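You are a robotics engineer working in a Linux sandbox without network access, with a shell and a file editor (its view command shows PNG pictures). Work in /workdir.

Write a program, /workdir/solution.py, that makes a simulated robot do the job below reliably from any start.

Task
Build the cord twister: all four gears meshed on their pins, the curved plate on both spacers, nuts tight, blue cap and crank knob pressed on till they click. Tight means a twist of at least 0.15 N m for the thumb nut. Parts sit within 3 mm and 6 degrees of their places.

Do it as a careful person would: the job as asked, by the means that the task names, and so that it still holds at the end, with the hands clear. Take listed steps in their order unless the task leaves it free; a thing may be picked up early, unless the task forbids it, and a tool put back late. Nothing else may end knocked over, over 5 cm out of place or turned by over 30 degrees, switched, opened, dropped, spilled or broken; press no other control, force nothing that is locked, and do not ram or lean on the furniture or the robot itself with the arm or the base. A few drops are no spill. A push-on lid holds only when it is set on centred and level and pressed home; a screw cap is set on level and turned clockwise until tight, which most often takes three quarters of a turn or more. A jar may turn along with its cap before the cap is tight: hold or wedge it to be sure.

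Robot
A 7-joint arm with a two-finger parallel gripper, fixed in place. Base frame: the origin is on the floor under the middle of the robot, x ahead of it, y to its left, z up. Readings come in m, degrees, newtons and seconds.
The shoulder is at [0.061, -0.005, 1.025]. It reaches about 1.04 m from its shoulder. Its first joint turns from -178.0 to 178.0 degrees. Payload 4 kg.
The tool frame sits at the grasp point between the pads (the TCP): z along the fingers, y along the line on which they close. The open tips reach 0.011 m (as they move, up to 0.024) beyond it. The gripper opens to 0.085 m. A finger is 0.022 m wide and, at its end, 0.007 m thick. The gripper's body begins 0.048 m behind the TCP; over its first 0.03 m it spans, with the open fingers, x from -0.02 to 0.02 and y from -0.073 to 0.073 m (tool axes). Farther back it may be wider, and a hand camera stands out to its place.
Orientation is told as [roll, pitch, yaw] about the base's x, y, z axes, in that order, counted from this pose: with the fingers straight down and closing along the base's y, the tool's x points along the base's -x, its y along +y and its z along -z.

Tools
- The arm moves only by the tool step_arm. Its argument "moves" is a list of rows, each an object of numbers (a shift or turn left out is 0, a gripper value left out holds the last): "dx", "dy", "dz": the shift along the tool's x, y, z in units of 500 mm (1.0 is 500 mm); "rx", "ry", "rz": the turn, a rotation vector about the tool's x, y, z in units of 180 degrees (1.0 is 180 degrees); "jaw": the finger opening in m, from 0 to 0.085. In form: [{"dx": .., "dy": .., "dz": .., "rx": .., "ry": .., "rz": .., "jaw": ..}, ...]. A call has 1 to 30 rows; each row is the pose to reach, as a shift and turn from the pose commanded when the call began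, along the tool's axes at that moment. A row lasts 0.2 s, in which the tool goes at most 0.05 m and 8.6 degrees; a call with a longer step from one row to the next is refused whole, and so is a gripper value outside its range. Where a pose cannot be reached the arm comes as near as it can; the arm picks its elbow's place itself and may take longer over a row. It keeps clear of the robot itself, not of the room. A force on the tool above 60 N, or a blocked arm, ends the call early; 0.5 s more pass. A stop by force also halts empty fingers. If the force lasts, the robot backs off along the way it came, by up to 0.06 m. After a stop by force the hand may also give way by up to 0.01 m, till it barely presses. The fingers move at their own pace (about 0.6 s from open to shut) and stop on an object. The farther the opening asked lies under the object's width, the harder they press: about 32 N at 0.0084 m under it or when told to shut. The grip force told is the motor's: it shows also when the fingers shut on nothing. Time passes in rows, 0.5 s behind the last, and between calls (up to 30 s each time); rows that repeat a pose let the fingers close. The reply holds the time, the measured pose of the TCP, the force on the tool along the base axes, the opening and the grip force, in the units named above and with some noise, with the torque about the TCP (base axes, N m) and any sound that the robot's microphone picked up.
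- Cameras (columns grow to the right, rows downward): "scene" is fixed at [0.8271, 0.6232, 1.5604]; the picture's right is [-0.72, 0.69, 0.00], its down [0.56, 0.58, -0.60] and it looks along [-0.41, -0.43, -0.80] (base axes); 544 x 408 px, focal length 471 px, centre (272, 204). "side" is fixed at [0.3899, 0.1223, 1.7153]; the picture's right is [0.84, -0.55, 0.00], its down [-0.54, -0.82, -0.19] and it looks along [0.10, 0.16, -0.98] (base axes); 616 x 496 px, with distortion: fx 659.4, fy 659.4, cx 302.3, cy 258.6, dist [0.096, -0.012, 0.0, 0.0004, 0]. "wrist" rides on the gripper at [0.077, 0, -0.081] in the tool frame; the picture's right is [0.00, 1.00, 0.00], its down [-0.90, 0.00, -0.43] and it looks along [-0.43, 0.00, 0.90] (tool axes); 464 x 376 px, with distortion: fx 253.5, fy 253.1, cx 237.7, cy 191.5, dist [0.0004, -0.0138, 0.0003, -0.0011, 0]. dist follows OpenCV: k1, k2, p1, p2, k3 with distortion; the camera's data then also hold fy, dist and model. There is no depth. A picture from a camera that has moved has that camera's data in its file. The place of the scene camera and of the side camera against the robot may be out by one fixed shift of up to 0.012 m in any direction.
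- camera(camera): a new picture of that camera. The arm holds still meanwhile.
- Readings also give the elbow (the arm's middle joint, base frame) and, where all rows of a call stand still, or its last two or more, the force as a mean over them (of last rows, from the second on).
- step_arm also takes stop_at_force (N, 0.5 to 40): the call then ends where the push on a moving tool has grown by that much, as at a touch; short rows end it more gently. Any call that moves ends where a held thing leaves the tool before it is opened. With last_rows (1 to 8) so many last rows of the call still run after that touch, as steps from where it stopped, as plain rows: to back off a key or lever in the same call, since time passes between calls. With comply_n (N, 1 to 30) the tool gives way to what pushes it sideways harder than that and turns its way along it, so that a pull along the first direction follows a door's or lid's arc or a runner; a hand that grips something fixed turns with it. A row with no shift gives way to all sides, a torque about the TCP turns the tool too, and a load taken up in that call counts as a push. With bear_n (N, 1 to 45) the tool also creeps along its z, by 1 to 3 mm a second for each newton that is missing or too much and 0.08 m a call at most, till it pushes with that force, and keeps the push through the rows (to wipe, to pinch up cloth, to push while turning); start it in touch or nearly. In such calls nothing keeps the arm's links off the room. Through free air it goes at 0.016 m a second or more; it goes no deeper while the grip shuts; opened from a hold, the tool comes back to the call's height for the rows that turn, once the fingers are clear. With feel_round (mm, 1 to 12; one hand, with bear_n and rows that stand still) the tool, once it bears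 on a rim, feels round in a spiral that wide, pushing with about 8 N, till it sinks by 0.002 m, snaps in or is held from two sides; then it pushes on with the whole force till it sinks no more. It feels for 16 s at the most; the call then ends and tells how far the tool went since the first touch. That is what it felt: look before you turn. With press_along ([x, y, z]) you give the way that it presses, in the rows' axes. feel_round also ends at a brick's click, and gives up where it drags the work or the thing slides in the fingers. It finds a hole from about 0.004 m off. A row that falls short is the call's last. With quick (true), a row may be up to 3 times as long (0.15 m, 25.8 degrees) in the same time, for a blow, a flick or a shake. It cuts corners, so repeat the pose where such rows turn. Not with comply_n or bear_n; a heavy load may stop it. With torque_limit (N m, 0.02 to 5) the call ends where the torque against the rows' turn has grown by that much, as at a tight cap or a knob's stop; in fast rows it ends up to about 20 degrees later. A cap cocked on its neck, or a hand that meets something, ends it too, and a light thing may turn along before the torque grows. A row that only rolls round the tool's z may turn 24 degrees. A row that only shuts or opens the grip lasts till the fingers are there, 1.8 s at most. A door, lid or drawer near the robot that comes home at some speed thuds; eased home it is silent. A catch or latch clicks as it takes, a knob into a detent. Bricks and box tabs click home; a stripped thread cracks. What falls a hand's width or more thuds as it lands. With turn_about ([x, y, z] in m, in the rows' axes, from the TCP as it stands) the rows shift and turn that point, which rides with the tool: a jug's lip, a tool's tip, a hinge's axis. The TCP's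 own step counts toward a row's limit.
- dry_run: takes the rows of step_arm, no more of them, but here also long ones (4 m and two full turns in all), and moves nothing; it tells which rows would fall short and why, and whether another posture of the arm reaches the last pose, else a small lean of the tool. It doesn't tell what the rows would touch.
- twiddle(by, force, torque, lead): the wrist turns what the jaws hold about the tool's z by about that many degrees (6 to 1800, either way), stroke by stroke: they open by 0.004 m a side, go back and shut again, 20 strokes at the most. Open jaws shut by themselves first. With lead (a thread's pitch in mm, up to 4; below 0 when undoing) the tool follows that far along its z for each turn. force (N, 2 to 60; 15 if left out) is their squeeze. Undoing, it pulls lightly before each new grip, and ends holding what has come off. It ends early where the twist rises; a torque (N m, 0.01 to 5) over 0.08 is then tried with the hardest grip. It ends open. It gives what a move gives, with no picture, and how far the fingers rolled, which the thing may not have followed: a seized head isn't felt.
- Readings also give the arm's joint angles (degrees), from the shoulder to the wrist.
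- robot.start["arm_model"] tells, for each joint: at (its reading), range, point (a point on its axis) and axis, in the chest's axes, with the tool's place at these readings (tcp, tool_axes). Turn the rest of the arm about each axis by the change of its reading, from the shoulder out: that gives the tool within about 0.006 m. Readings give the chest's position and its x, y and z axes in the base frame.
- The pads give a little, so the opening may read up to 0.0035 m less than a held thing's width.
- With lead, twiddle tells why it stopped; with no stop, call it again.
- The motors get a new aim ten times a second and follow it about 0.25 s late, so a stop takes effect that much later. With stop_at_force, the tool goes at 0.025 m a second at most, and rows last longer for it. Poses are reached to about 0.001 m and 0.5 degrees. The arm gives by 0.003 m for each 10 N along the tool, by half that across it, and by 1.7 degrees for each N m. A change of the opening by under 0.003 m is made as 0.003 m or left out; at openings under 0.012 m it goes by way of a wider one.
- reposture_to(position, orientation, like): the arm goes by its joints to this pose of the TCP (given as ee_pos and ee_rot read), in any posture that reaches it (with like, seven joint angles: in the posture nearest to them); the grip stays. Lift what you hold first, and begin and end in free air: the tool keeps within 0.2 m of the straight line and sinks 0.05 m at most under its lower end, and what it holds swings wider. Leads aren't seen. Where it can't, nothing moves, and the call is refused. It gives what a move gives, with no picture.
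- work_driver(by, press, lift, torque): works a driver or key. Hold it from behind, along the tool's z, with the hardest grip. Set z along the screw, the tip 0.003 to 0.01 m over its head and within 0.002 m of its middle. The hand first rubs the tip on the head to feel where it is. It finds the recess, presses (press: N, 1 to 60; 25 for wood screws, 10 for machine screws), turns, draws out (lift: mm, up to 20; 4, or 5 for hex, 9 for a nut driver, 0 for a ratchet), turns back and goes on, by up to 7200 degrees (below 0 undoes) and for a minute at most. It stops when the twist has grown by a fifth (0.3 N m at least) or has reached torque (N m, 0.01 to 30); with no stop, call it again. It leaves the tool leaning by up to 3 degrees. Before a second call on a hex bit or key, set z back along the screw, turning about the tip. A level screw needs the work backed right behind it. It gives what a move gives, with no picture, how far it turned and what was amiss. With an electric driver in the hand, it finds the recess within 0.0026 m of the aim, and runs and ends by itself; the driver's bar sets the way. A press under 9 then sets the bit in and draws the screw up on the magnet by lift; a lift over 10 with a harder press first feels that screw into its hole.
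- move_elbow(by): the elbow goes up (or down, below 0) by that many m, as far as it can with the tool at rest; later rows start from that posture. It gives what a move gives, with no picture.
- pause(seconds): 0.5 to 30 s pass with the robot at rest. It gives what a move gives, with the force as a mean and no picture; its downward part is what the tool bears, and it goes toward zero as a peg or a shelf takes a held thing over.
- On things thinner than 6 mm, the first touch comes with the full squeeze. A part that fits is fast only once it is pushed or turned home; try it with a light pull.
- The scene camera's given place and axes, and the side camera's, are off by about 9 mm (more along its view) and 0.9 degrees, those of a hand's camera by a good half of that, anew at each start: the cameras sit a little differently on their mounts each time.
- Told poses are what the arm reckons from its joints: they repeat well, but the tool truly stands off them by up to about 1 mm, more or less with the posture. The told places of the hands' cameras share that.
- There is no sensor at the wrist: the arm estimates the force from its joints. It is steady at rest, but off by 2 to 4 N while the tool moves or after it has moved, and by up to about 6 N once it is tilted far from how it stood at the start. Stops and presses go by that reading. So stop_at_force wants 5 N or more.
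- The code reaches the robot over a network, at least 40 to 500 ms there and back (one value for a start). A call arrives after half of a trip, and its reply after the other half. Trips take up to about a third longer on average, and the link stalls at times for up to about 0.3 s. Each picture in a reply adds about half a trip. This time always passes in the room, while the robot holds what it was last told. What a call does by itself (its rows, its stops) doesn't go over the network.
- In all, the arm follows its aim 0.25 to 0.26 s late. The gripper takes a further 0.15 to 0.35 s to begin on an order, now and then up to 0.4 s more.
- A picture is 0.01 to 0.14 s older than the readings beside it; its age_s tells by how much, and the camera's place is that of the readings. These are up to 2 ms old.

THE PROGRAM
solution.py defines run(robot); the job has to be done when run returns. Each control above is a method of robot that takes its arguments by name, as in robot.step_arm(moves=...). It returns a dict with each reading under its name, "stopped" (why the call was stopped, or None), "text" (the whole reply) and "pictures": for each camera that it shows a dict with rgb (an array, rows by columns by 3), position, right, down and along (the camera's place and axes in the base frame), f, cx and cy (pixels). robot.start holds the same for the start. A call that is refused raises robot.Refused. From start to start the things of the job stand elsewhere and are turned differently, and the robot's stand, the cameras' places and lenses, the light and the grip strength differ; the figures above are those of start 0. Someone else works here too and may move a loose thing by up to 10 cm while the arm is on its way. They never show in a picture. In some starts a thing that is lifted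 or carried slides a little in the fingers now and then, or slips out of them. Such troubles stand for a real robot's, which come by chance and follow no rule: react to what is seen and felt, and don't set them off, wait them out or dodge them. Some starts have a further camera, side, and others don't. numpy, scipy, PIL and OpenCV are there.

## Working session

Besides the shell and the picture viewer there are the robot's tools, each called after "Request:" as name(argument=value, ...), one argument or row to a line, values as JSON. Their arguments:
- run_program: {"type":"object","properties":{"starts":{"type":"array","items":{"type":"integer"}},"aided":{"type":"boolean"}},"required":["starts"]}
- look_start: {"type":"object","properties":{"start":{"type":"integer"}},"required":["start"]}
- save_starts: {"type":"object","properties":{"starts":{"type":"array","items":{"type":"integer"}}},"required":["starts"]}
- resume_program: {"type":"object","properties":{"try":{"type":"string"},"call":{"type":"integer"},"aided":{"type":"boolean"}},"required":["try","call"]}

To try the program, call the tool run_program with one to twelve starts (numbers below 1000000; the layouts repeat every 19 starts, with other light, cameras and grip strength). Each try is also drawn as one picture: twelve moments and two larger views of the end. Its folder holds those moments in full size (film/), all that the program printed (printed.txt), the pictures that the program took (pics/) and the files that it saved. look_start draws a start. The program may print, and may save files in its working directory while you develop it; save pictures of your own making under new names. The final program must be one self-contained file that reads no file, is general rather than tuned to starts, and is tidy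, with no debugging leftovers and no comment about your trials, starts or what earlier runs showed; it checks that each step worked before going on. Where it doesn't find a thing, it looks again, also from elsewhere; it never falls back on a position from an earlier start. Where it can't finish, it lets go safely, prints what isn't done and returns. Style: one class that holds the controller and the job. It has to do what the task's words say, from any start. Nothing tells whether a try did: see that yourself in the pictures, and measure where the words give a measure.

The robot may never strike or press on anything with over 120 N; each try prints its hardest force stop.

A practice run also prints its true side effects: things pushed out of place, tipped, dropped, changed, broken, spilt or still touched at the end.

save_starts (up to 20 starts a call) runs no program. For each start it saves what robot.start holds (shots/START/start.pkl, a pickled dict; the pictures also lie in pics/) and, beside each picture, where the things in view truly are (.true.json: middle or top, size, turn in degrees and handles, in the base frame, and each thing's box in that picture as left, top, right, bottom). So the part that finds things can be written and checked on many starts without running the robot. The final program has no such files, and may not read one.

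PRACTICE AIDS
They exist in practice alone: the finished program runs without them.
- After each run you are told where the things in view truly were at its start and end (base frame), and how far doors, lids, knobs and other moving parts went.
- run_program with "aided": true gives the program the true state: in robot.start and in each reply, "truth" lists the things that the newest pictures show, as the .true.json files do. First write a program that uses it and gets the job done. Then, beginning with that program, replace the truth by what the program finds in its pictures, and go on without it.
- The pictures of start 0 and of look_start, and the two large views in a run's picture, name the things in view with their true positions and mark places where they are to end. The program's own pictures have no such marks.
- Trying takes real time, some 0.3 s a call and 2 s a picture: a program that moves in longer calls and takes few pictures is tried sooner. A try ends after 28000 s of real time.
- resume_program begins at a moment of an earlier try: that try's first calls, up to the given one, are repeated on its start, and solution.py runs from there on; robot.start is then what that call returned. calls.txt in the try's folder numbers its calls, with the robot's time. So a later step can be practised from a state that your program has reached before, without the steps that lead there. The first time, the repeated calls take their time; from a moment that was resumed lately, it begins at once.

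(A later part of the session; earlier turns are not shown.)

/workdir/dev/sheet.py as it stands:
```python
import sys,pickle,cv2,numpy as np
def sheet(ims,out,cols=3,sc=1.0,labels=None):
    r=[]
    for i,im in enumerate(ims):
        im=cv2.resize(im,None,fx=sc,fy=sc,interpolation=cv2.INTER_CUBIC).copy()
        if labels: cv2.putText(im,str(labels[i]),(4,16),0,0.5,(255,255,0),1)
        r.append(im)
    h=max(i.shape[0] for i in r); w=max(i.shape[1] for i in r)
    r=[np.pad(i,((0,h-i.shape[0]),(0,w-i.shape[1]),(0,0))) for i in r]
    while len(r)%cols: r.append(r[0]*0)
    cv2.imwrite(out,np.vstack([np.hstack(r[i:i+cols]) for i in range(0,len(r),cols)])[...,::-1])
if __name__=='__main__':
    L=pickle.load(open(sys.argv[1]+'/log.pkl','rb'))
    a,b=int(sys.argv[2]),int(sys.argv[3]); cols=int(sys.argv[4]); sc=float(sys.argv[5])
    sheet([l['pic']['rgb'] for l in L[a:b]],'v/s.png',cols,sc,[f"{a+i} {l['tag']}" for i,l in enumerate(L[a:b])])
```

Request:
run_program(
  starts=[1,5,13,15,17,18],
  aided=true,
)

```text
start 1: the program ran to its end; ended at 53 s after 41 calls; force stops 0; side effects: none; picture: runs/005_start1/film.png
truly, at the start (base frame, m): twister base middle [0.525, 0.383, 0.788], turned -45.0 degrees; big red gear middle [0.409, 0.491, 0.773], turned 16.0 degrees; white hook gear middle [0.461, 0.29, 0.782], turned -55.0 degrees; white hook gear middle [0.572, 0.202, 0.782], turned -33.0 degrees; white hook gear middle [0.748, 0.169, 0.773], turned -139.0 degrees; black spacer middle [0.246, 0.506, 0.757], turned 12.0 degrees; black spacer middle [0.377, 0.65, 0.757], turned -154.0 degrees; curved keeper plate middle [0.682, 0.258, 0.77], turned -135.0 degrees; thumb nut middle [0.642, 0.129, 0.762], turned 46.0 degrees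; thumb nut middle [0.596, 0.462, 0.761], turned -30.0 degrees; blue hub cap middle [0.351, 0.437, 0.766], turned 71.0 degrees; crank knob middle [0.433, 0.35, 0.767], turned 63.0 degrees
truly, at the end (base frame, m): twister base middle [0.525, 0.383, 0.788], turned -45.0 degrees; big red gear middle [0.409, 0.491, 0.773], turned 16.0 degrees; white hook gear middle [0.461, 0.29, 0.782], turned -55.0 degrees; white hook gear middle [0.572, 0.202, 0.782], turned -33.0 degrees; white hook gear middle [0.748, 0.169, 0.773], turned -139.0 degrees; black spacer middle [0.246, 0.506, 0.757], turned 12.0 degrees; black spacer middle [0.377, 0.65, 0.757], turned -154.0 degrees; curved keeper plate middle [0.682, 0.258, 0.77], turned -135.0 degrees; thumb nut middle [0.642, 0.129, 0.762], turned 46.0 degrees; thumb nut middle [0.596, 0.462, 0.761], turned -30.0 degrees; blue hub cap middle [0.351, 0.437, 0.766], turned 71.0 degrees; crank knob middle [0.433, 0.35, 0.767], turned 63.0 degrees; grey felt board middle [0.52, 0.378, 0.76], turned -45.0 degrees; winder crank middle [0.676, 0.492, 0.837], turned to 0.0 degrees (shut 0.0, open 360.0); counter key middle [0.578, 0.553, 0.807], slid to -0.0 (shut 0.0, open 0.005)
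truly, parts that move: kitchen scale tare button slides from 0 (shut) to 2 (open) mm: -0 at the start, -0 to -0 on the way, -0 at the end; number wheel turns from 0 (shut) to 360 (open) degrees: -0 at the start, -0 to -0 on the way, -0 at the end; counter key slides from 0 (shut) to 5 (open) mm: -0 at the start, -0 to -0 on the way, -0 at the end; winder crank turns from 0 (shut) to 360 (open) degrees: 0 at the start, 0 to 0 on the way, 0 at the end; yellow weft row slides from 0 (shut) to 90 (open) mm: 60 at the start, 60 to 60 on the way, 60 at the end
rep 8.5 [71.5, 32.2, -9.5, 90.4, 21.5, 44.8, -47.4] [-0.0002 -0.0003  0.0004]
survey 21.9 53.888025522232056
rep 7.6 [30.2, 52.0, -6.4, 58.1, -4.2, 73.4, 111.8] [ 0.0006 -0.0001 -0.0002]
quick 4.4999999999999964 [73.3, 64.2, 72.2, 64.3, -50.0, 83.1, -69.6]
jaw 0.05 1.6000000000000014 0.0499 0.0
jaw 0.02 1.5 0.0199 0.0
jaw 0.0 1.6000000000000014 0.0 19.7
end 53.0 135.58338618278503 1798347702.3910077

start 5: the program ran to its end; ended at 55 s after 45 calls; force stops 0; side effects: none; picture: runs/005_start5/film.png
truly, at the start (base frame, m): twister base middle [0.312, 0.525, 0.788], turned -45.0 degrees; big red gear middle [0.214, 0.729, 0.773], turned -110.0 degrees; white hook gear middle [0.382, 0.613, 0.778], turned -58.0 degrees; white hook gear middle [0.421, 0.554, 0.782], turned -157.0 degrees; white hook gear middle [0.279, 0.424, 0.782], turned -141.0 degrees; black spacer middle [0.156, 0.627, 0.766], turned 133.0 degrees; black spacer middle [0.095, 0.612, 0.766], turned -81.0 degrees; curved keeper plate middle [0.47, 0.4, 0.77], turned -135.0 degrees; thumb nut middle [0.412, 0.264, 0.761], turned 26.0 degrees; thumb nut middle [0.598, 0.395, 0.757], turned -122.0 degrees; blue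 hub cap middle [0.162, 0.493, 0.759], turned 117.0 degrees; crank knob middle [0.067, 0.653, 0.762], turned 18.0 degrees
truly, at the end (base frame, m): twister base middle [0.312, 0.525, 0.788], turned -45.0 degrees; big red gear middle [0.214, 0.729, 0.773], turned -110.0 degrees; white hook gear middle [0.382, 0.613, 0.778], turned -58.0 degrees; white hook gear middle [0.421, 0.554, 0.782], turned -157.0 degrees; white hook gear middle [0.279, 0.424, 0.782], turned -141.0 degrees; black spacer middle [0.156, 0.627, 0.766], turned 133.0 degrees; black spacer middle [0.095, 0.612, 0.766], turned -81.0 degrees; curved keeper plate middle [0.47, 0.4, 0.77], turned -135.0 degrees; thumb nut middle [0.412, 0.264, 0.761], turned 26.0 degrees; thumb nut middle [0.598, 0.395, 0.757], turned -122.0 degrees; blue hub cap middle [0.162, 0.493, 0.759], turned 117.0 degrees; crank knob middle [0.067, 0.653, 0.762], turned 18.0 degrees; grey felt board middle [0.307, 0.52, 0.76], turned -45.0 degrees; winder crank middle [0.464, 0.634, 0.837], turned to 0.0 degrees (shut 0.0, open 360.0)
truly, parts that move: winder crank turns from 0 (shut) to 360 (open) degrees: 0 at the start, 0 to 0 on the way, 0 at the end; counter key slides from 0 (shut) to 5 (open) mm: -0 at the start, -0 to -0 on the way, -0 at the end; number wheel turns from 0 (shut) to 360 (open) degrees: -0 at the start, -0 to -0 on the way, -0 at the end; kitchen scale tare button slides from 0 (shut) to 2 (open) mm: -0 at the start, -0 to -0 on the way, -0 at the end
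rep 7.5 [7.2, 22.0, -23.8, 110.7, 6.6, 31.6, 11.8] [-0.0005  0.      0.0002]
survey 19.8 48.39021348953247
rep 7.8 [53.0, 45.2, -7.8, 72.6, -4.9, 62.1, 88.8] [-0.0001 -0.0006  0.0001]
quick 4.399999999999999 [96.3, 66.2, 74.7, 61.2, -52.2, 89.7, -93.7]
jaw 0.05 1.4000000000000057 0.0499 0.1
jaw 0.02 1.5 0.0201 0.0
jaw 0.0 1.3999999999999986 0.0 20.7
end 55.2 133.56603121757507 1798347776.0219314

start 13: the program ran to its end; ended at 57 s after 45 calls; force stops 0; side effects: none; picture: runs/005_start13/film.png
truly, at the start (base frame, m): twister base middle [0.544, 0.359, 0.788], turned -136.0 degrees; big red gear middle [0.499, 0.569, 0.77], turned 116.0 degrees; white hook gear middle [0.689, 0.301, 0.782], turned -45.0 degrees; white hook gear middle [0.646, 0.132, 0.782], turned 59.0 degrees; white hook gear middle [0.573, 0.21, 0.782], turned -124.0 degrees; black spacer middle [0.599, 0.288, 0.766], turned 35.0 degrees; black spacer middle [0.408, 0.322, 0.758], turned 138.0 degrees; curved keeper plate middle [0.718, 0.223, 0.77], turned -135.0 degrees; thumb nut middle [0.483, 0.25, 0.758], turned 14.0 degrees; thumb nut middle [0.783, 0.134, 0.757], turned -64.0 degrees; blue hub cap middle [0.36, 0.401, 0.766], turned 180.0 degrees; crank knob middle [0.336, 0.524, 0.759], turned -179.0 degrees
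truly, at the end (base frame, m): twister base middle [0.544, 0.359, 0.788], turned -136.0 degrees; big red gear middle [0.528, 0.605, 0.764], turned 117.0 degrees; white hook gear middle [0.689, 0.301, 0.782], turned -45.0 degrees; white hook gear middle [0.646, 0.132, 0.782], turned 59.0 degrees; white hook gear middle [0.573, 0.21, 0.782], turned -124.0 degrees; black spacer middle [0.599, 0.288, 0.766], turned 35.0 degrees; black spacer middle [0.408, 0.322, 0.758], turned 138.0 degrees; curved keeper plate middle [0.718, 0.223, 0.77], turned -135.0 degrees; thumb nut middle [0.483, 0.25, 0.758], turned 14.0 degrees; thumb nut middle [0.783, 0.134, 0.757], turned -64.0 degrees; blue hub cap middle [0.36, 0.401, 0.766], turned 180.0 degrees; crank knob middle [0.336, 0.524, 0.759], turned -179.0 degrees; grey felt board middle [0.555, 0.343, 0.76], turned -45.0 degrees; counter key middle [0.614, 0.518, 0.807], slid to -0.0 (shut 0.0, open 0.005); number wheel middle [0.595, 0.531, 0.777], turned to -0.0 degrees (shut 0.0, open 360.0); row counter middle [0.601, 0.531, 0.775], turned -45.0 degrees
truly, parts that move: number wheel turns from 0 (shut) to 360 (open) degrees: -0 at the start, -0 to -0 on the way, -0 at the end; counter key slides from 0 (shut) to 5 (open) mm: -0 at the start, -0 to -0 on the way, -0 at the end; winder crank turns from 0 (shut) to 360 (open) degrees: 0 at the start, 0 to 0 on the way, 0 at the end; yellow weft row slides from 0 (shut) to 90 (open) mm: 60 at the start, 60 to 60 on the way, 60 at the end
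rep 8.5 [63.7, 29.8, -12.9, 95.3, 22.9, 41.9, -44.1] [-0.0002  0.0004  0.0004]
survey 20.9 54.114607095718384
rep 7.8 [31.3, 52.5, 2.9, 56.8, -11.7, 75.6, 118.7] [-0.      0.0001 -0.0007]
quick 4.5 [72.2, 67.2, 79.3, 65.7, -56.0, 85.4, -63.8]
jaw 0.05 1.3999999999999986 0.05 0.1
jaw 0.02 1.4000000000000057 0.02 0.1
jaw 0.0 1.2999999999999972 0.0 28.9
end 56.3 149.89565110206604 1798347704.677535

start 15: the program ran to its end; ended at 57 s after 41 calls; force stops 0; side effects: none; picture: runs/005_start15/film.png
truly, at the start (base frame, m): twister base middle [0.569, 0.429, 0.788], turned -162.0 degrees; big red gear middle [0.477, 0.541, 0.773], turned 135.0 degrees; white hook gear middle [0.689, 0.372, 0.782], turned -45.0 degrees; white hook gear middle [0.717, 0.162, 0.773], turned 125.0 degrees; white hook gear middle [0.79, 0.241, 0.773], turned -141.0 degrees; black spacer middle [0.287, 0.511, 0.758], turned 43.0 degrees; black spacer middle [0.427, 0.487, 0.766], turned 120.0 degrees; curved keeper plate middle [0.718, 0.294, 0.77], turned -135.0 degrees; thumb nut middle [0.828, 0.279, 0.757], turned 178.0 degrees; thumb nut middle [0.611, 0.194, 0.759], turned 6.0 degrees; blue hub cap middle [0.442, 0.619, 0.766], turned -80.0 degrees; crank knob middle [0.254, 0.54, 0.758], turned -125.0 degrees; grey felt board middle [0.555, 0.414, 0.76], turned -45.0 degrees; winder crank middle [0.711, 0.528, 0.837], turned to 0.0 degrees (shut 0.0, open 360.0)
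truly, at the end (base frame, m): twister base middle [0.569, 0.429, 0.788], turned -162.0 degrees; big red gear middle [0.477, 0.541, 0.773], turned 135.0 degrees; white hook gear middle [0.689, 0.372, 0.782], turned -45.0 degrees; white hook gear middle [0.717, 0.162, 0.773], turned 125.0 degrees; white hook gear middle [0.79, 0.241, 0.773], turned -141.0 degrees; black spacer middle [0.287, 0.511, 0.758], turned 43.0 degrees; black spacer middle [0.427, 0.487, 0.766], turned 120.0 degrees; curved keeper plate middle [0.718, 0.294, 0.77], turned -135.0 degrees; thumb nut middle [0.828, 0.279, 0.757], turned 178.0 degrees; thumb nut middle [0.611, 0.194, 0.759], turned 6.0 degrees; blue hub cap middle [0.442, 0.619, 0.766], turned -80.0 degrees; crank knob middle [0.254, 0.54, 0.758], turned -125.0 degrees; grey felt board middle [0.555, 0.414, 0.76], turned -45.0 degrees; winder crank middle [0.711, 0.528, 0.837], turned to 0.0 degrees (shut 0.0, open 360.0); counter key middle [0.614, 0.589, 0.807], slid to -0.0 (shut 0.0, open 0.005)
truly, parts that move: winder crank turns from 0 (shut) to 360 (open) degrees: 0 at the start, 0 to 0 on the way, 0 at the end; counter key slides from 0 (shut) to 5 (open) mm: -0 at the start, -0 to -0 on the way, -0 at the end; number wheel turns from 0 (shut) to 360 (open) degrees: -0 at the start, -0 to -0 on the way, -0 at the end; kitchen scale tare button slides from 0 (shut) to 2 (open) mm: -0 at the start, -0 to -0 on the way, -0 at the end
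rep 5.9 [2.6, 45.4, -6.0, 64.8, -8.2, 55.9, 42.7] [-0.0001 -0.0003  0.0003]
survey 20.6 50.117881298065186
rep 7.6 [36.7, 63.2, 10.0, 33.6, -18.0, 87.9, 114.5] [-0.0003 -0.0005  0.0001]
quick 4.899999999999999 [61.9, 67.1, 60.2, 40.5, -43.4, 88.7, -82.7]
jaw 0.05 1.8999999999999986 0.05 0.1
jaw 0.02 1.8999999999999986 0.0203 0.0
jaw 0.0 1.9000000000000057 0.0 24.6
end 56.7 133.83157968521118 1798347773.146484

start 17: the program ran to its end; ended at 61 s after 37 calls; force stops 0; side effects: none; picture: runs/005_start17/film.png
truly, at the start (base frame, m): twister base middle [0.582, 0.166, 0.788], turned -177.0 degrees; big red gear middle [0.615, 0.285, 0.773], turned 90.0 degrees; white hook gear middle [0.659, 0.052, 0.782], turned 138.0 degrees; white hook gear middle [0.571, 0.056, 0.782], turned -30.0 degrees; white hook gear middle [0.461, 0.026, 0.777], turned 54.0 degrees; black spacer middle [0.495, 0.338, 0.766], turned -170.0 degrees; black spacer middle [0.555, 0.429, 0.757], turned -109.0 degrees; curved keeper plate middle [0.613, -0.06, 0.77], turned -180.0 degrees; thumb nut middle [0.491, 0.264, 0.766], turned -122.0 degrees; thumb nut middle [0.696, -0.157, 0.757], turned -44.0 degrees; blue hub cap middle [0.684, 0.38, 0.766], turned 17.0 degrees; crank knob middle [0.582, 0.388, 0.767], turned 98.0 degrees; grey felt board middle [0.581, 0.14, 0.76], turned -90.0 degrees; winder crank middle [0.776, 0.12, 0.837], turned to 0.0 degrees (shut 0.0, open 360.0)
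truly, at the end (base frame, m): twister base middle [0.582, 0.166, 0.788], turned -177.0 degrees; big red gear middle [0.615, 0.285, 0.773], turned 90.0 degrees; white hook gear middle [0.659, 0.052, 0.782], turned 138.0 degrees; white hook gear middle [0.571, 0.056, 0.782], turned -30.0 degrees; white hook gear middle [0.461, 0.026, 0.777], turned 54.0 degrees; black spacer middle [0.495, 0.338, 0.766], turned -170.0 degrees; black spacer middle [0.555, 0.429, 0.757], turned -109.0 degrees; curved keeper plate middle [0.613, -0.06, 0.77], turned -180.0 degrees; thumb nut middle [0.491, 0.264, 0.766], turned -122.0 degrees; thumb nut middle [0.696, -0.157, 0.757], turned -44.0 degrees; blue hub cap middle [0.684, 0.38, 0.766], turned 17.0 degrees; crank knob middle [0.582, 0.388, 0.767], turned 98.0 degrees; grey felt board middle [0.581, 0.14, 0.76], turned -90.0 degrees; winder crank middle [0.776, 0.12, 0.837], turned to 0.0 degrees (shut 0.0, open 360.0); counter key middle [0.75, 0.232, 0.807], slid to -0.0 (shut 0.0, open 0.005)
truly, parts that move: winder crank turns from 0 (shut) to 360 (open) degrees: 0 at the start, 0 to 0 on the way, 0 at the end; counter key slides from 0 (shut) to 5 (open) mm: -0 at the start, -0 to -0 on the way, -0 at the end; number wheel turns from 0 (shut) to 360 (open) degrees: -0 at the start, -0 to -0 on the way, -0 at the end; kitchen scale tare button slides from 0 (shut) to 2 (open) mm: -0 at the start, -0 to -0 on the way, -0 at the end
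rep 10.1 [-50.0, 23.4, -29.0, 109.6, 6.4, 33.5, 19.6] [-0.0005 -0.0001  0.0001]
survey 27.5 66.92744779586792
rep 8.4 [4.5, 41.4, -8.9, 80.6, -5.2, 58.2, 91.4] [-0.     -0.0006 -0.0001]
quick 5.0 [55.9, 67.4, 82.7, 72.0, -56.2, 89.3, -85.2]
jaw 0.05 2.1000000000000014 0.0504 0.1
jaw 0.02 1.8999999999999986 0.0205 0.1
jaw 0.0 2.0 0.0 22.0
end 60.4 148.9701385498047 1798347706.7355254

start 18: the program ran to its end; ended at 53 s after 45 calls; force stops 0; side effects: none; picture: runs/005_start18/film.png
truly, at the start (base frame, m): twister base middle [0.528, 0.313, 0.788], turned -44.0 degrees; big red gear middle [0.451, 0.485, 0.773], turned -41.0 degrees; white hook gear middle [0.657, 0.346, 0.778], turned 142.0 degrees; white hook gear middle [0.46, 0.233, 0.782], turned 67.0 degrees; white hook gear middle [0.52, 0.146, 0.778], turned 154.0 degrees; black spacer middle [0.351, 0.373, 0.766], turned -43.0 degrees; black spacer middle [0.267, 0.452, 0.757], turned -15.0 degrees; curved keeper plate middle [0.688, 0.19, 0.77], turned -134.0 degrees; thumb nut middle [0.617, 0.381, 0.762], turned -45.0 degrees; thumb nut middle [0.424, 0.283, 0.766], turned -75.0 degrees; blue hub cap middle [0.298, 0.548, 0.757], turned -33.0 degrees; crank knob middle [0.43, 0.659, 0.759], turned -99.0 degrees; grey felt board middle [0.523, 0.308, 0.76], turned -44.0 degrees; winder crank middle [0.676, 0.422, 0.837], turned to 0.0 degrees (shut 0.0, open 360.0)
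truly, at the end (base frame, m): twister base middle [0.528, 0.313, 0.788], turned -44.0 degrees; big red gear middle [0.451, 0.485, 0.773], turned -41.0 degrees; white hook gear middle [0.657, 0.346, 0.778], turned 142.0 degrees; white hook gear middle [0.46, 0.233, 0.782], turned 67.0 degrees; white hook gear middle [0.52, 0.146, 0.778], turned 154.0 degrees; black spacer middle [0.351, 0.373, 0.766], turned -43.0 degrees; black spacer middle [0.267, 0.452, 0.757], turned -15.0 degrees; curved keeper plate middle [0.688, 0.19, 0.77], turned -134.0 degrees; thumb nut middle [0.617, 0.381, 0.762], turned -45.0 degrees; thumb nut middle [0.424, 0.283, 0.766], turned -75.0 degrees; blue hub cap middle [0.298, 0.548, 0.757], turned -33.0 degrees; crank knob middle [0.43, 0.659, 0.759], turned -99.0 degrees; grey felt board middle [0.523, 0.308, 0.76], turned -44.0 degrees; winder crank middle [0.676, 0.422, 0.837], turned to 0.0 degrees (shut 0.0, open 360.0); counter key middle [0.578, 0.482, 0.807], slid to -0.0 (shut 0.0, open 0.005); number wheel middle [0.56, 0.495, 0.777], turned to -0.0 degrees (shut 0.0, open 360.0)
truly, parts that move: winder crank turns from 0 (shut) to 360 (open) degrees: 0 at the start, 0 to 0 on the way, 0 at the end; counter key slides from 0 (shut) to 5 (open) mm: -0 at the start, -0 to -0 on the way, -0 at the end; number wheel turns from 0 (shut) to 360 (open) degrees: -0 at the start, -0 to -0 on the way, -0 at the end; kitchen scale tare button slides from 0 (shut) to 2 (open) mm: -0 at the start, -0 to -0 on the way, -0 at the end
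rep 5.3 [-10.2, 42.3, -10.1, 71.6, -8.4, 55.0, 53.5] [ 0.0003 -0.0001 -0.0003]
survey 17.4 46.717063188552856
rep 6.5 [23.8, 47.8, -6.8, 67.1, -4.1, 70.1, 119.0] [ 0.0003 -0.0003 -0.0005]
quick 4.599999999999998 [73.6, 60.4, 73.0, 77.1, -48.3, 76.6, -59.0]
jaw 0.05 1.6000000000000014 0.0504 0.1
jaw 0.02 1.7999999999999972 0.0204 0.0
jaw 0.0 1.6000000000000014 0.0 23.3
end 52.7 144.06534147262573 1798347696.666198
```

```bash
cd /workdir; ls runs; grep -h '^end' runs/*/printed.txt
```

```text
002_start1
003_start0
004_start0
005_start1
005_start13
005_start15
005_start17
005_start18
005_start5
end 53.0 135.58338618278503 1798347702.3910077
end 56.3 149.89565110206604 1798347704.677535
end 56.7 133.83157968521118 1798347773.146484
end 60.4 148.9701385498047 1798347706.7355254
end 52.7 144.06534147262573 1798347696.666198
end 55.2 133.56603121757507 1798347776.0219314
```

```bash
cd /workdir; cat > dev/t1.py <<'E'
import sys,glob; sys.path.insert(0,'dev')
from sheet import *
from scipy.spatial.transform import Rotation as Rot
np.set_printoptions(precision=4,suppress=True,linewidth=150)
for r in ['runs/004_start0']+sorted(glob.glob('runs/005*')):
    L=[l for l in pickle.load(open(r+'/log.pkl','rb')) if l.get('cam')=='wrist']
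    P=np.array([l['R'].T@(l['pic']['position']-l['p']) for l in L]); A=np.array([Rot.from_matrix(l['R'].T@np.c_[l['pic']['right'],l['pic']['down'],l['pic']['along']]).as_euler('ZYX',degrees=True) for l in L])
    p=L[0]['pic']; print(r,P.mean(0),P.std(0),A.mean(0),A.std(0),p['f'],p['cx'],p['cy'],p['dist'])
L=pickle.load(open('runs/005_start1/log.pkl','rb'))[:-1]
sheet([l['pic']['rgb'] for l in L[:20]],'v/s.png',4,0.9,[l['tag'] for l in L])
E
python3 dev/t1.py
```

```text
runs/004_start0 [ 0.0765 -0.0003 -0.082 ] [0.001  0.0009 0.0004] [ 90.0058   0.0058 -25.4763] [0.0312 0.037  0.0433] 253.5 237.7 191.5 [ 0.0004 -0.0138  0.0003 -0.0011  0.    ]
runs/005_start1 [ 0.0768  0.0006 -0.082 ] [0.0009 0.0006 0.0003] [ 90.0352  -0.0511 -25.5321] [0.045  0.0772 0.1058] 253.5 237.7 191.5 [ 0.0004 -0.0138  0.0003 -0.0011  0.    ]
runs/005_start13 [ 0.0765  0.0007 -0.0823] [0.0008 0.0006 0.0004] [ 90.0005   0.0015 -25.531 ] [0.0401 0.0631 0.0578] 253.5 237.7 191.5 [ 0.0004 -0.0138  0.0003 -0.0011  0.    ]
runs/005_start15 [ 0.077   0.0008 -0.082 ] [0.0009 0.0006 0.0004] [ 90.0321  -0.0015 -25.5196] [0.0471 0.0738 0.1217] 253.5 237.7 191.5 [ 0.0004 -0.0138  0.0003 -0.0011  0.    ]
runs/005_start17 [ 0.0777  0.0003 -0.0818] [0.0006 0.0009 0.0004] [ 90.0332   0.0148 -25.5168] [0.052  0.1202 0.1093] 253.5 237.7 191.5 [ 0.0004 -0.0138  0.0003 -0.0011  0.    ]
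runs/005_start18 [ 0.0762  0.0006 -0.0822] [0.0009 0.0007 0.0005] [ 89.9454   0.0008 -25.4982] [0.0768 0.1012 0.0932] 253.5 237.7 191.5 [ 0.0004 -0.0138  0.0003 -0.0011  0.    ]
runs/005_start5 [ 0.0763  0.0005 -0.0821] [0.0008 0.0007 0.0004] [ 90.003    0.0207 -25.4708] [0.0504 0.0802 0.0912] 253.5 237.7 191.5 [ 0.0004 -0.0138  0.0003 -0.0011  0.    ]
```

View /workdir/v/s.png

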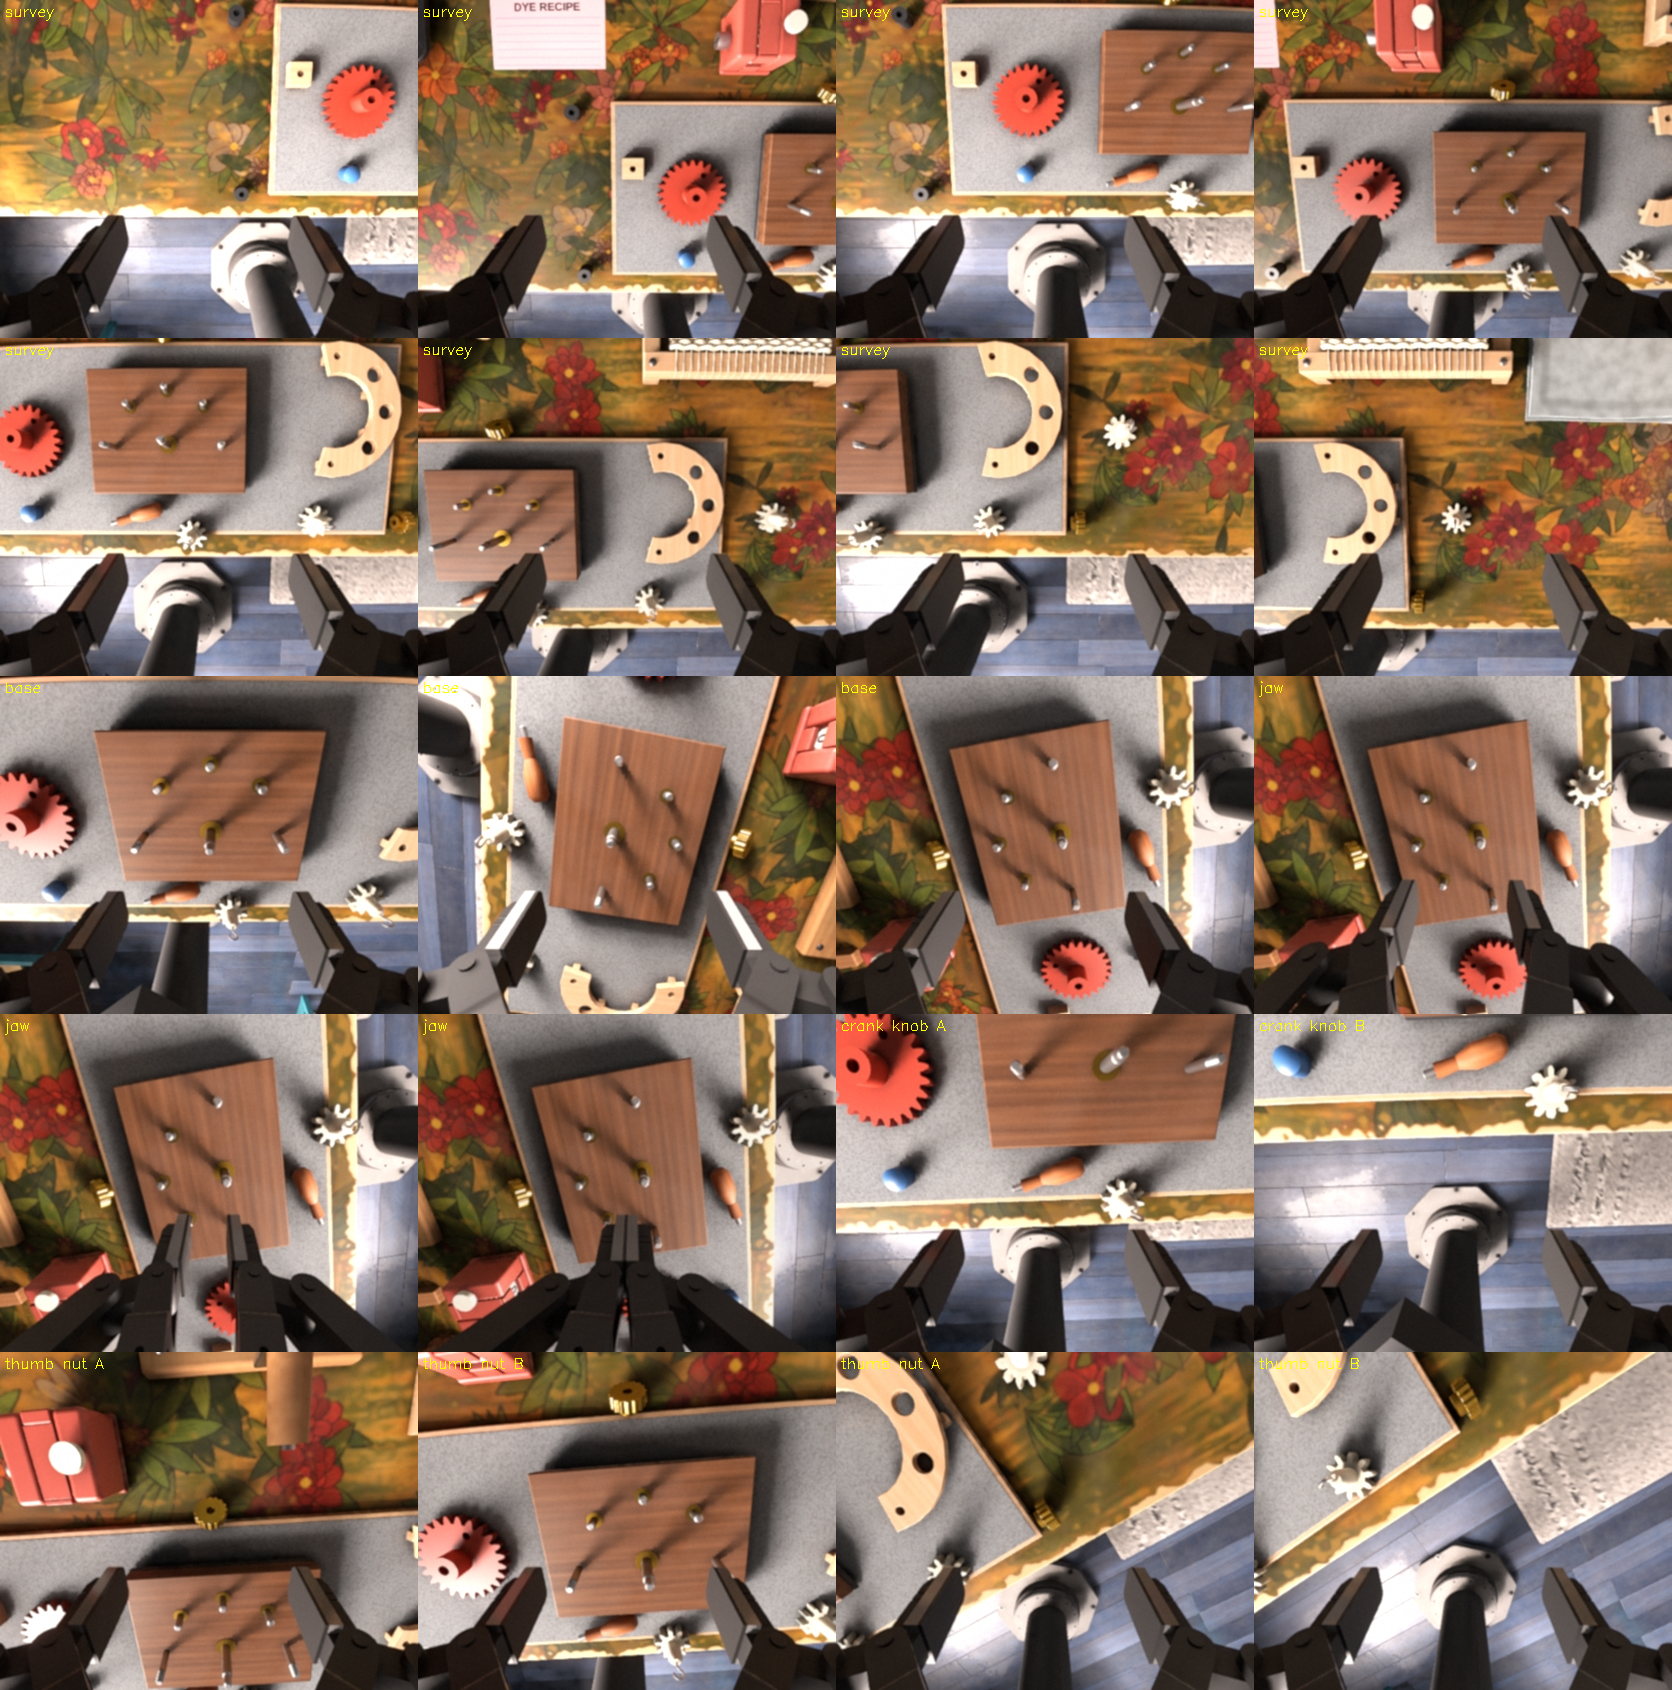

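```bash
cd /workdir; cat > dev/t1.py <<'E'
import sys,glob; sys.path.insert(0,'dev')
from sheet import *
from scipy.spatial.transform import Rotation as Rot
np.set_printoptions(precision=2,suppress=True,linewidth=150)
for r in ['runs/004_start0']+sorted(glob.glob('runs/005*')):
    L=[l for l in pickle.load(open(r+'/log.pkl','rb')) if l.get('cam')=='wrist']
    A=np.vstack([np.c_[l['R'],np.eye(3)] for l in L]); b=np.concatenate([l['pic']['position']-l['p'] for l in L])
    x=np.linalg.lstsq(A,b,rcond=None)[0]; print(r,x*1000,(b-A@x).reshape(-1,3).std(0)*1000)
    if '17' in r:
        for l in L: print(l['tag'],l['q'],l['p'],1000*(l['pic']['position']-l['p']-l['R']@[0.077,0,-0.081]))
E
python3 dev/t1.py
```

```text
runs/004_start0 [ 76.89   0.01 -81.3    1.31   0.31   0.89] [0.21 0.21 0.3 ]
runs/005_start1 [ 77.06  -0.29 -81.25   0.1   -1.4    0.68] [0.33 0.34 0.31]
runs/005_start13 [ 77.03  -0.06 -81.57  -0.16  -1.34   0.6 ] [0.41 0.29 0.33]
runs/005_start15 [ 77.03  -0.19 -81.62   0.72  -1.18   0.4 ] [0.31 0.28 0.43]
runs/005_start17 [ 77.3   -0.03 -83.7    1.11  -0.61  -1.71] [0.31 0.39 0.4 ]
survey [-50.   23.4 -29.  109.6   6.4  33.5  19.6] [ 0.49 -0.18  0.92] [ 0.92 -0.61  0.96]
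survey [-27.2  29.6 -22.9  98.3  14.3  36.7  -1.4] [ 0.59 -0.09  0.92] [ 0.27 -0.68  1.59]
survey [-16.8  16.9 -21.6 117.6  15.   29.2 -14.9] [0.5  0.   0.92] [ 0.35 -0.38  1.  ]
survey [  0.   28.8 -17.2  98.   19.7  38.3 -27.6] [0.59 0.09 0.92] [ 0.45 -1.08  0.44]
survey [ 18.4  21.5 -13.4 109.7  24.3  36.  -48.2] [0.49 0.19 0.92] [ 0.5  -0.68  0.87]
survey [ 23.4  36.8 -14.6  82.8  24.8  48.8 -48.4] [0.59 0.28 0.92] [ 0.47 -1.24  1.32]
survey [ 39.9  34.4 -11.8  87.5  27.1  49.7 -65.2] [0.5  0.37 0.92] [ 0.65 -0.86  1.  ]
survey [ 42.   52.3 -11.6  51.2  24.8  66.5 -56.2] [0.59 0.46 0.92] [ 0.85 -0.72  1.1 ]
base [  5.4  41.  -21.7  83.5  16.2  58.5 -30.5] [0.56 0.17 0.87] [1.4 0.3 1.2]
base [ 4.5 41.4 -8.9 80.6 -5.2 58.2 91.4] [0.59 0.15 0.87] [ 1.03 -0.98  0.94]
base [ 55.9  67.4  82.7  72.  -56.2  89.3 -85.2] [0.59 0.19 0.87] [ 1.31 -0.49  1.25]
jaw [ 55.8  67.3  82.7  72.  -56.2  89.3 -85.1] [0.59 0.19 0.87] [ 1.07 -0.26  1.25]
jaw [ 55.8  67.3  82.7  72.  -56.2  89.3 -85.1] [0.59 0.19 0.87] [ 1.07 -0.26  1.25]
jaw [ 55.8  67.3  82.7  72.  -56.2  89.3 -85.1] [0.59 0.19 0.87] [ 1.07 -0.26  1.25]
crank knob A [31.8 49.1 -9.4 68.9  8.7 54.8 -5.4] [0.57 0.38 0.85] [ 0.2  -0.62  0.6 ]
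crank knob B [30.2 39.  -9.9 90.5  8.8 42.9 -7. ] [0.5  0.33 0.85] [ 0.94 -0.42 -0.18]
white hook gear A [  1.6  22.7  -2.4 121.9   2.2  27.6  -1.9] [0.45 0.02 0.85] [1.62 0.14 0.69]
white hook gear B [  2.1  14.8  -2.2 136.4   2.7  20.8  -2.9] [0.36 0.02 0.85] [ 1.57 -1.17  0.96]
runs/005_start18 [ 76.96  -0.03 -81.38  -0.62  -1.33   0.67] [0.4  0.34 0.41]
runs/005_start5 [ 76.99  -0.05 -81.43  -0.22  -1.39   0.55] [0.33 0.32 0.3 ]
```

```bash
cd /workdir; cat > dev/t1.py <<'E'
import sys,glob; sys.path.insert(0,'dev')
from sheet import *
L=pickle.load(open('runs/004_start0/log.pkl','rb'))
M=pickle.load(open('runs/003_start0/log.pkl','rb'))
def c(l,x,y,h=45): return l['pic']['rgb'][max(0,y-h):y+h,max(0,x-h):x+h]
ims=[c(L[3],247,235),c(L[8],215,215),c(M[2],410,240),c(L[2],225,215),c(L[4],180,190),c(L[35],400,45),c(L[34],230,222),c(L[5],90,50),c(L[6],385,75)]
sheet(ims,'v/s.png',3,5.5)
E
python3 dev/t1.py
```

```text
(no output)
```

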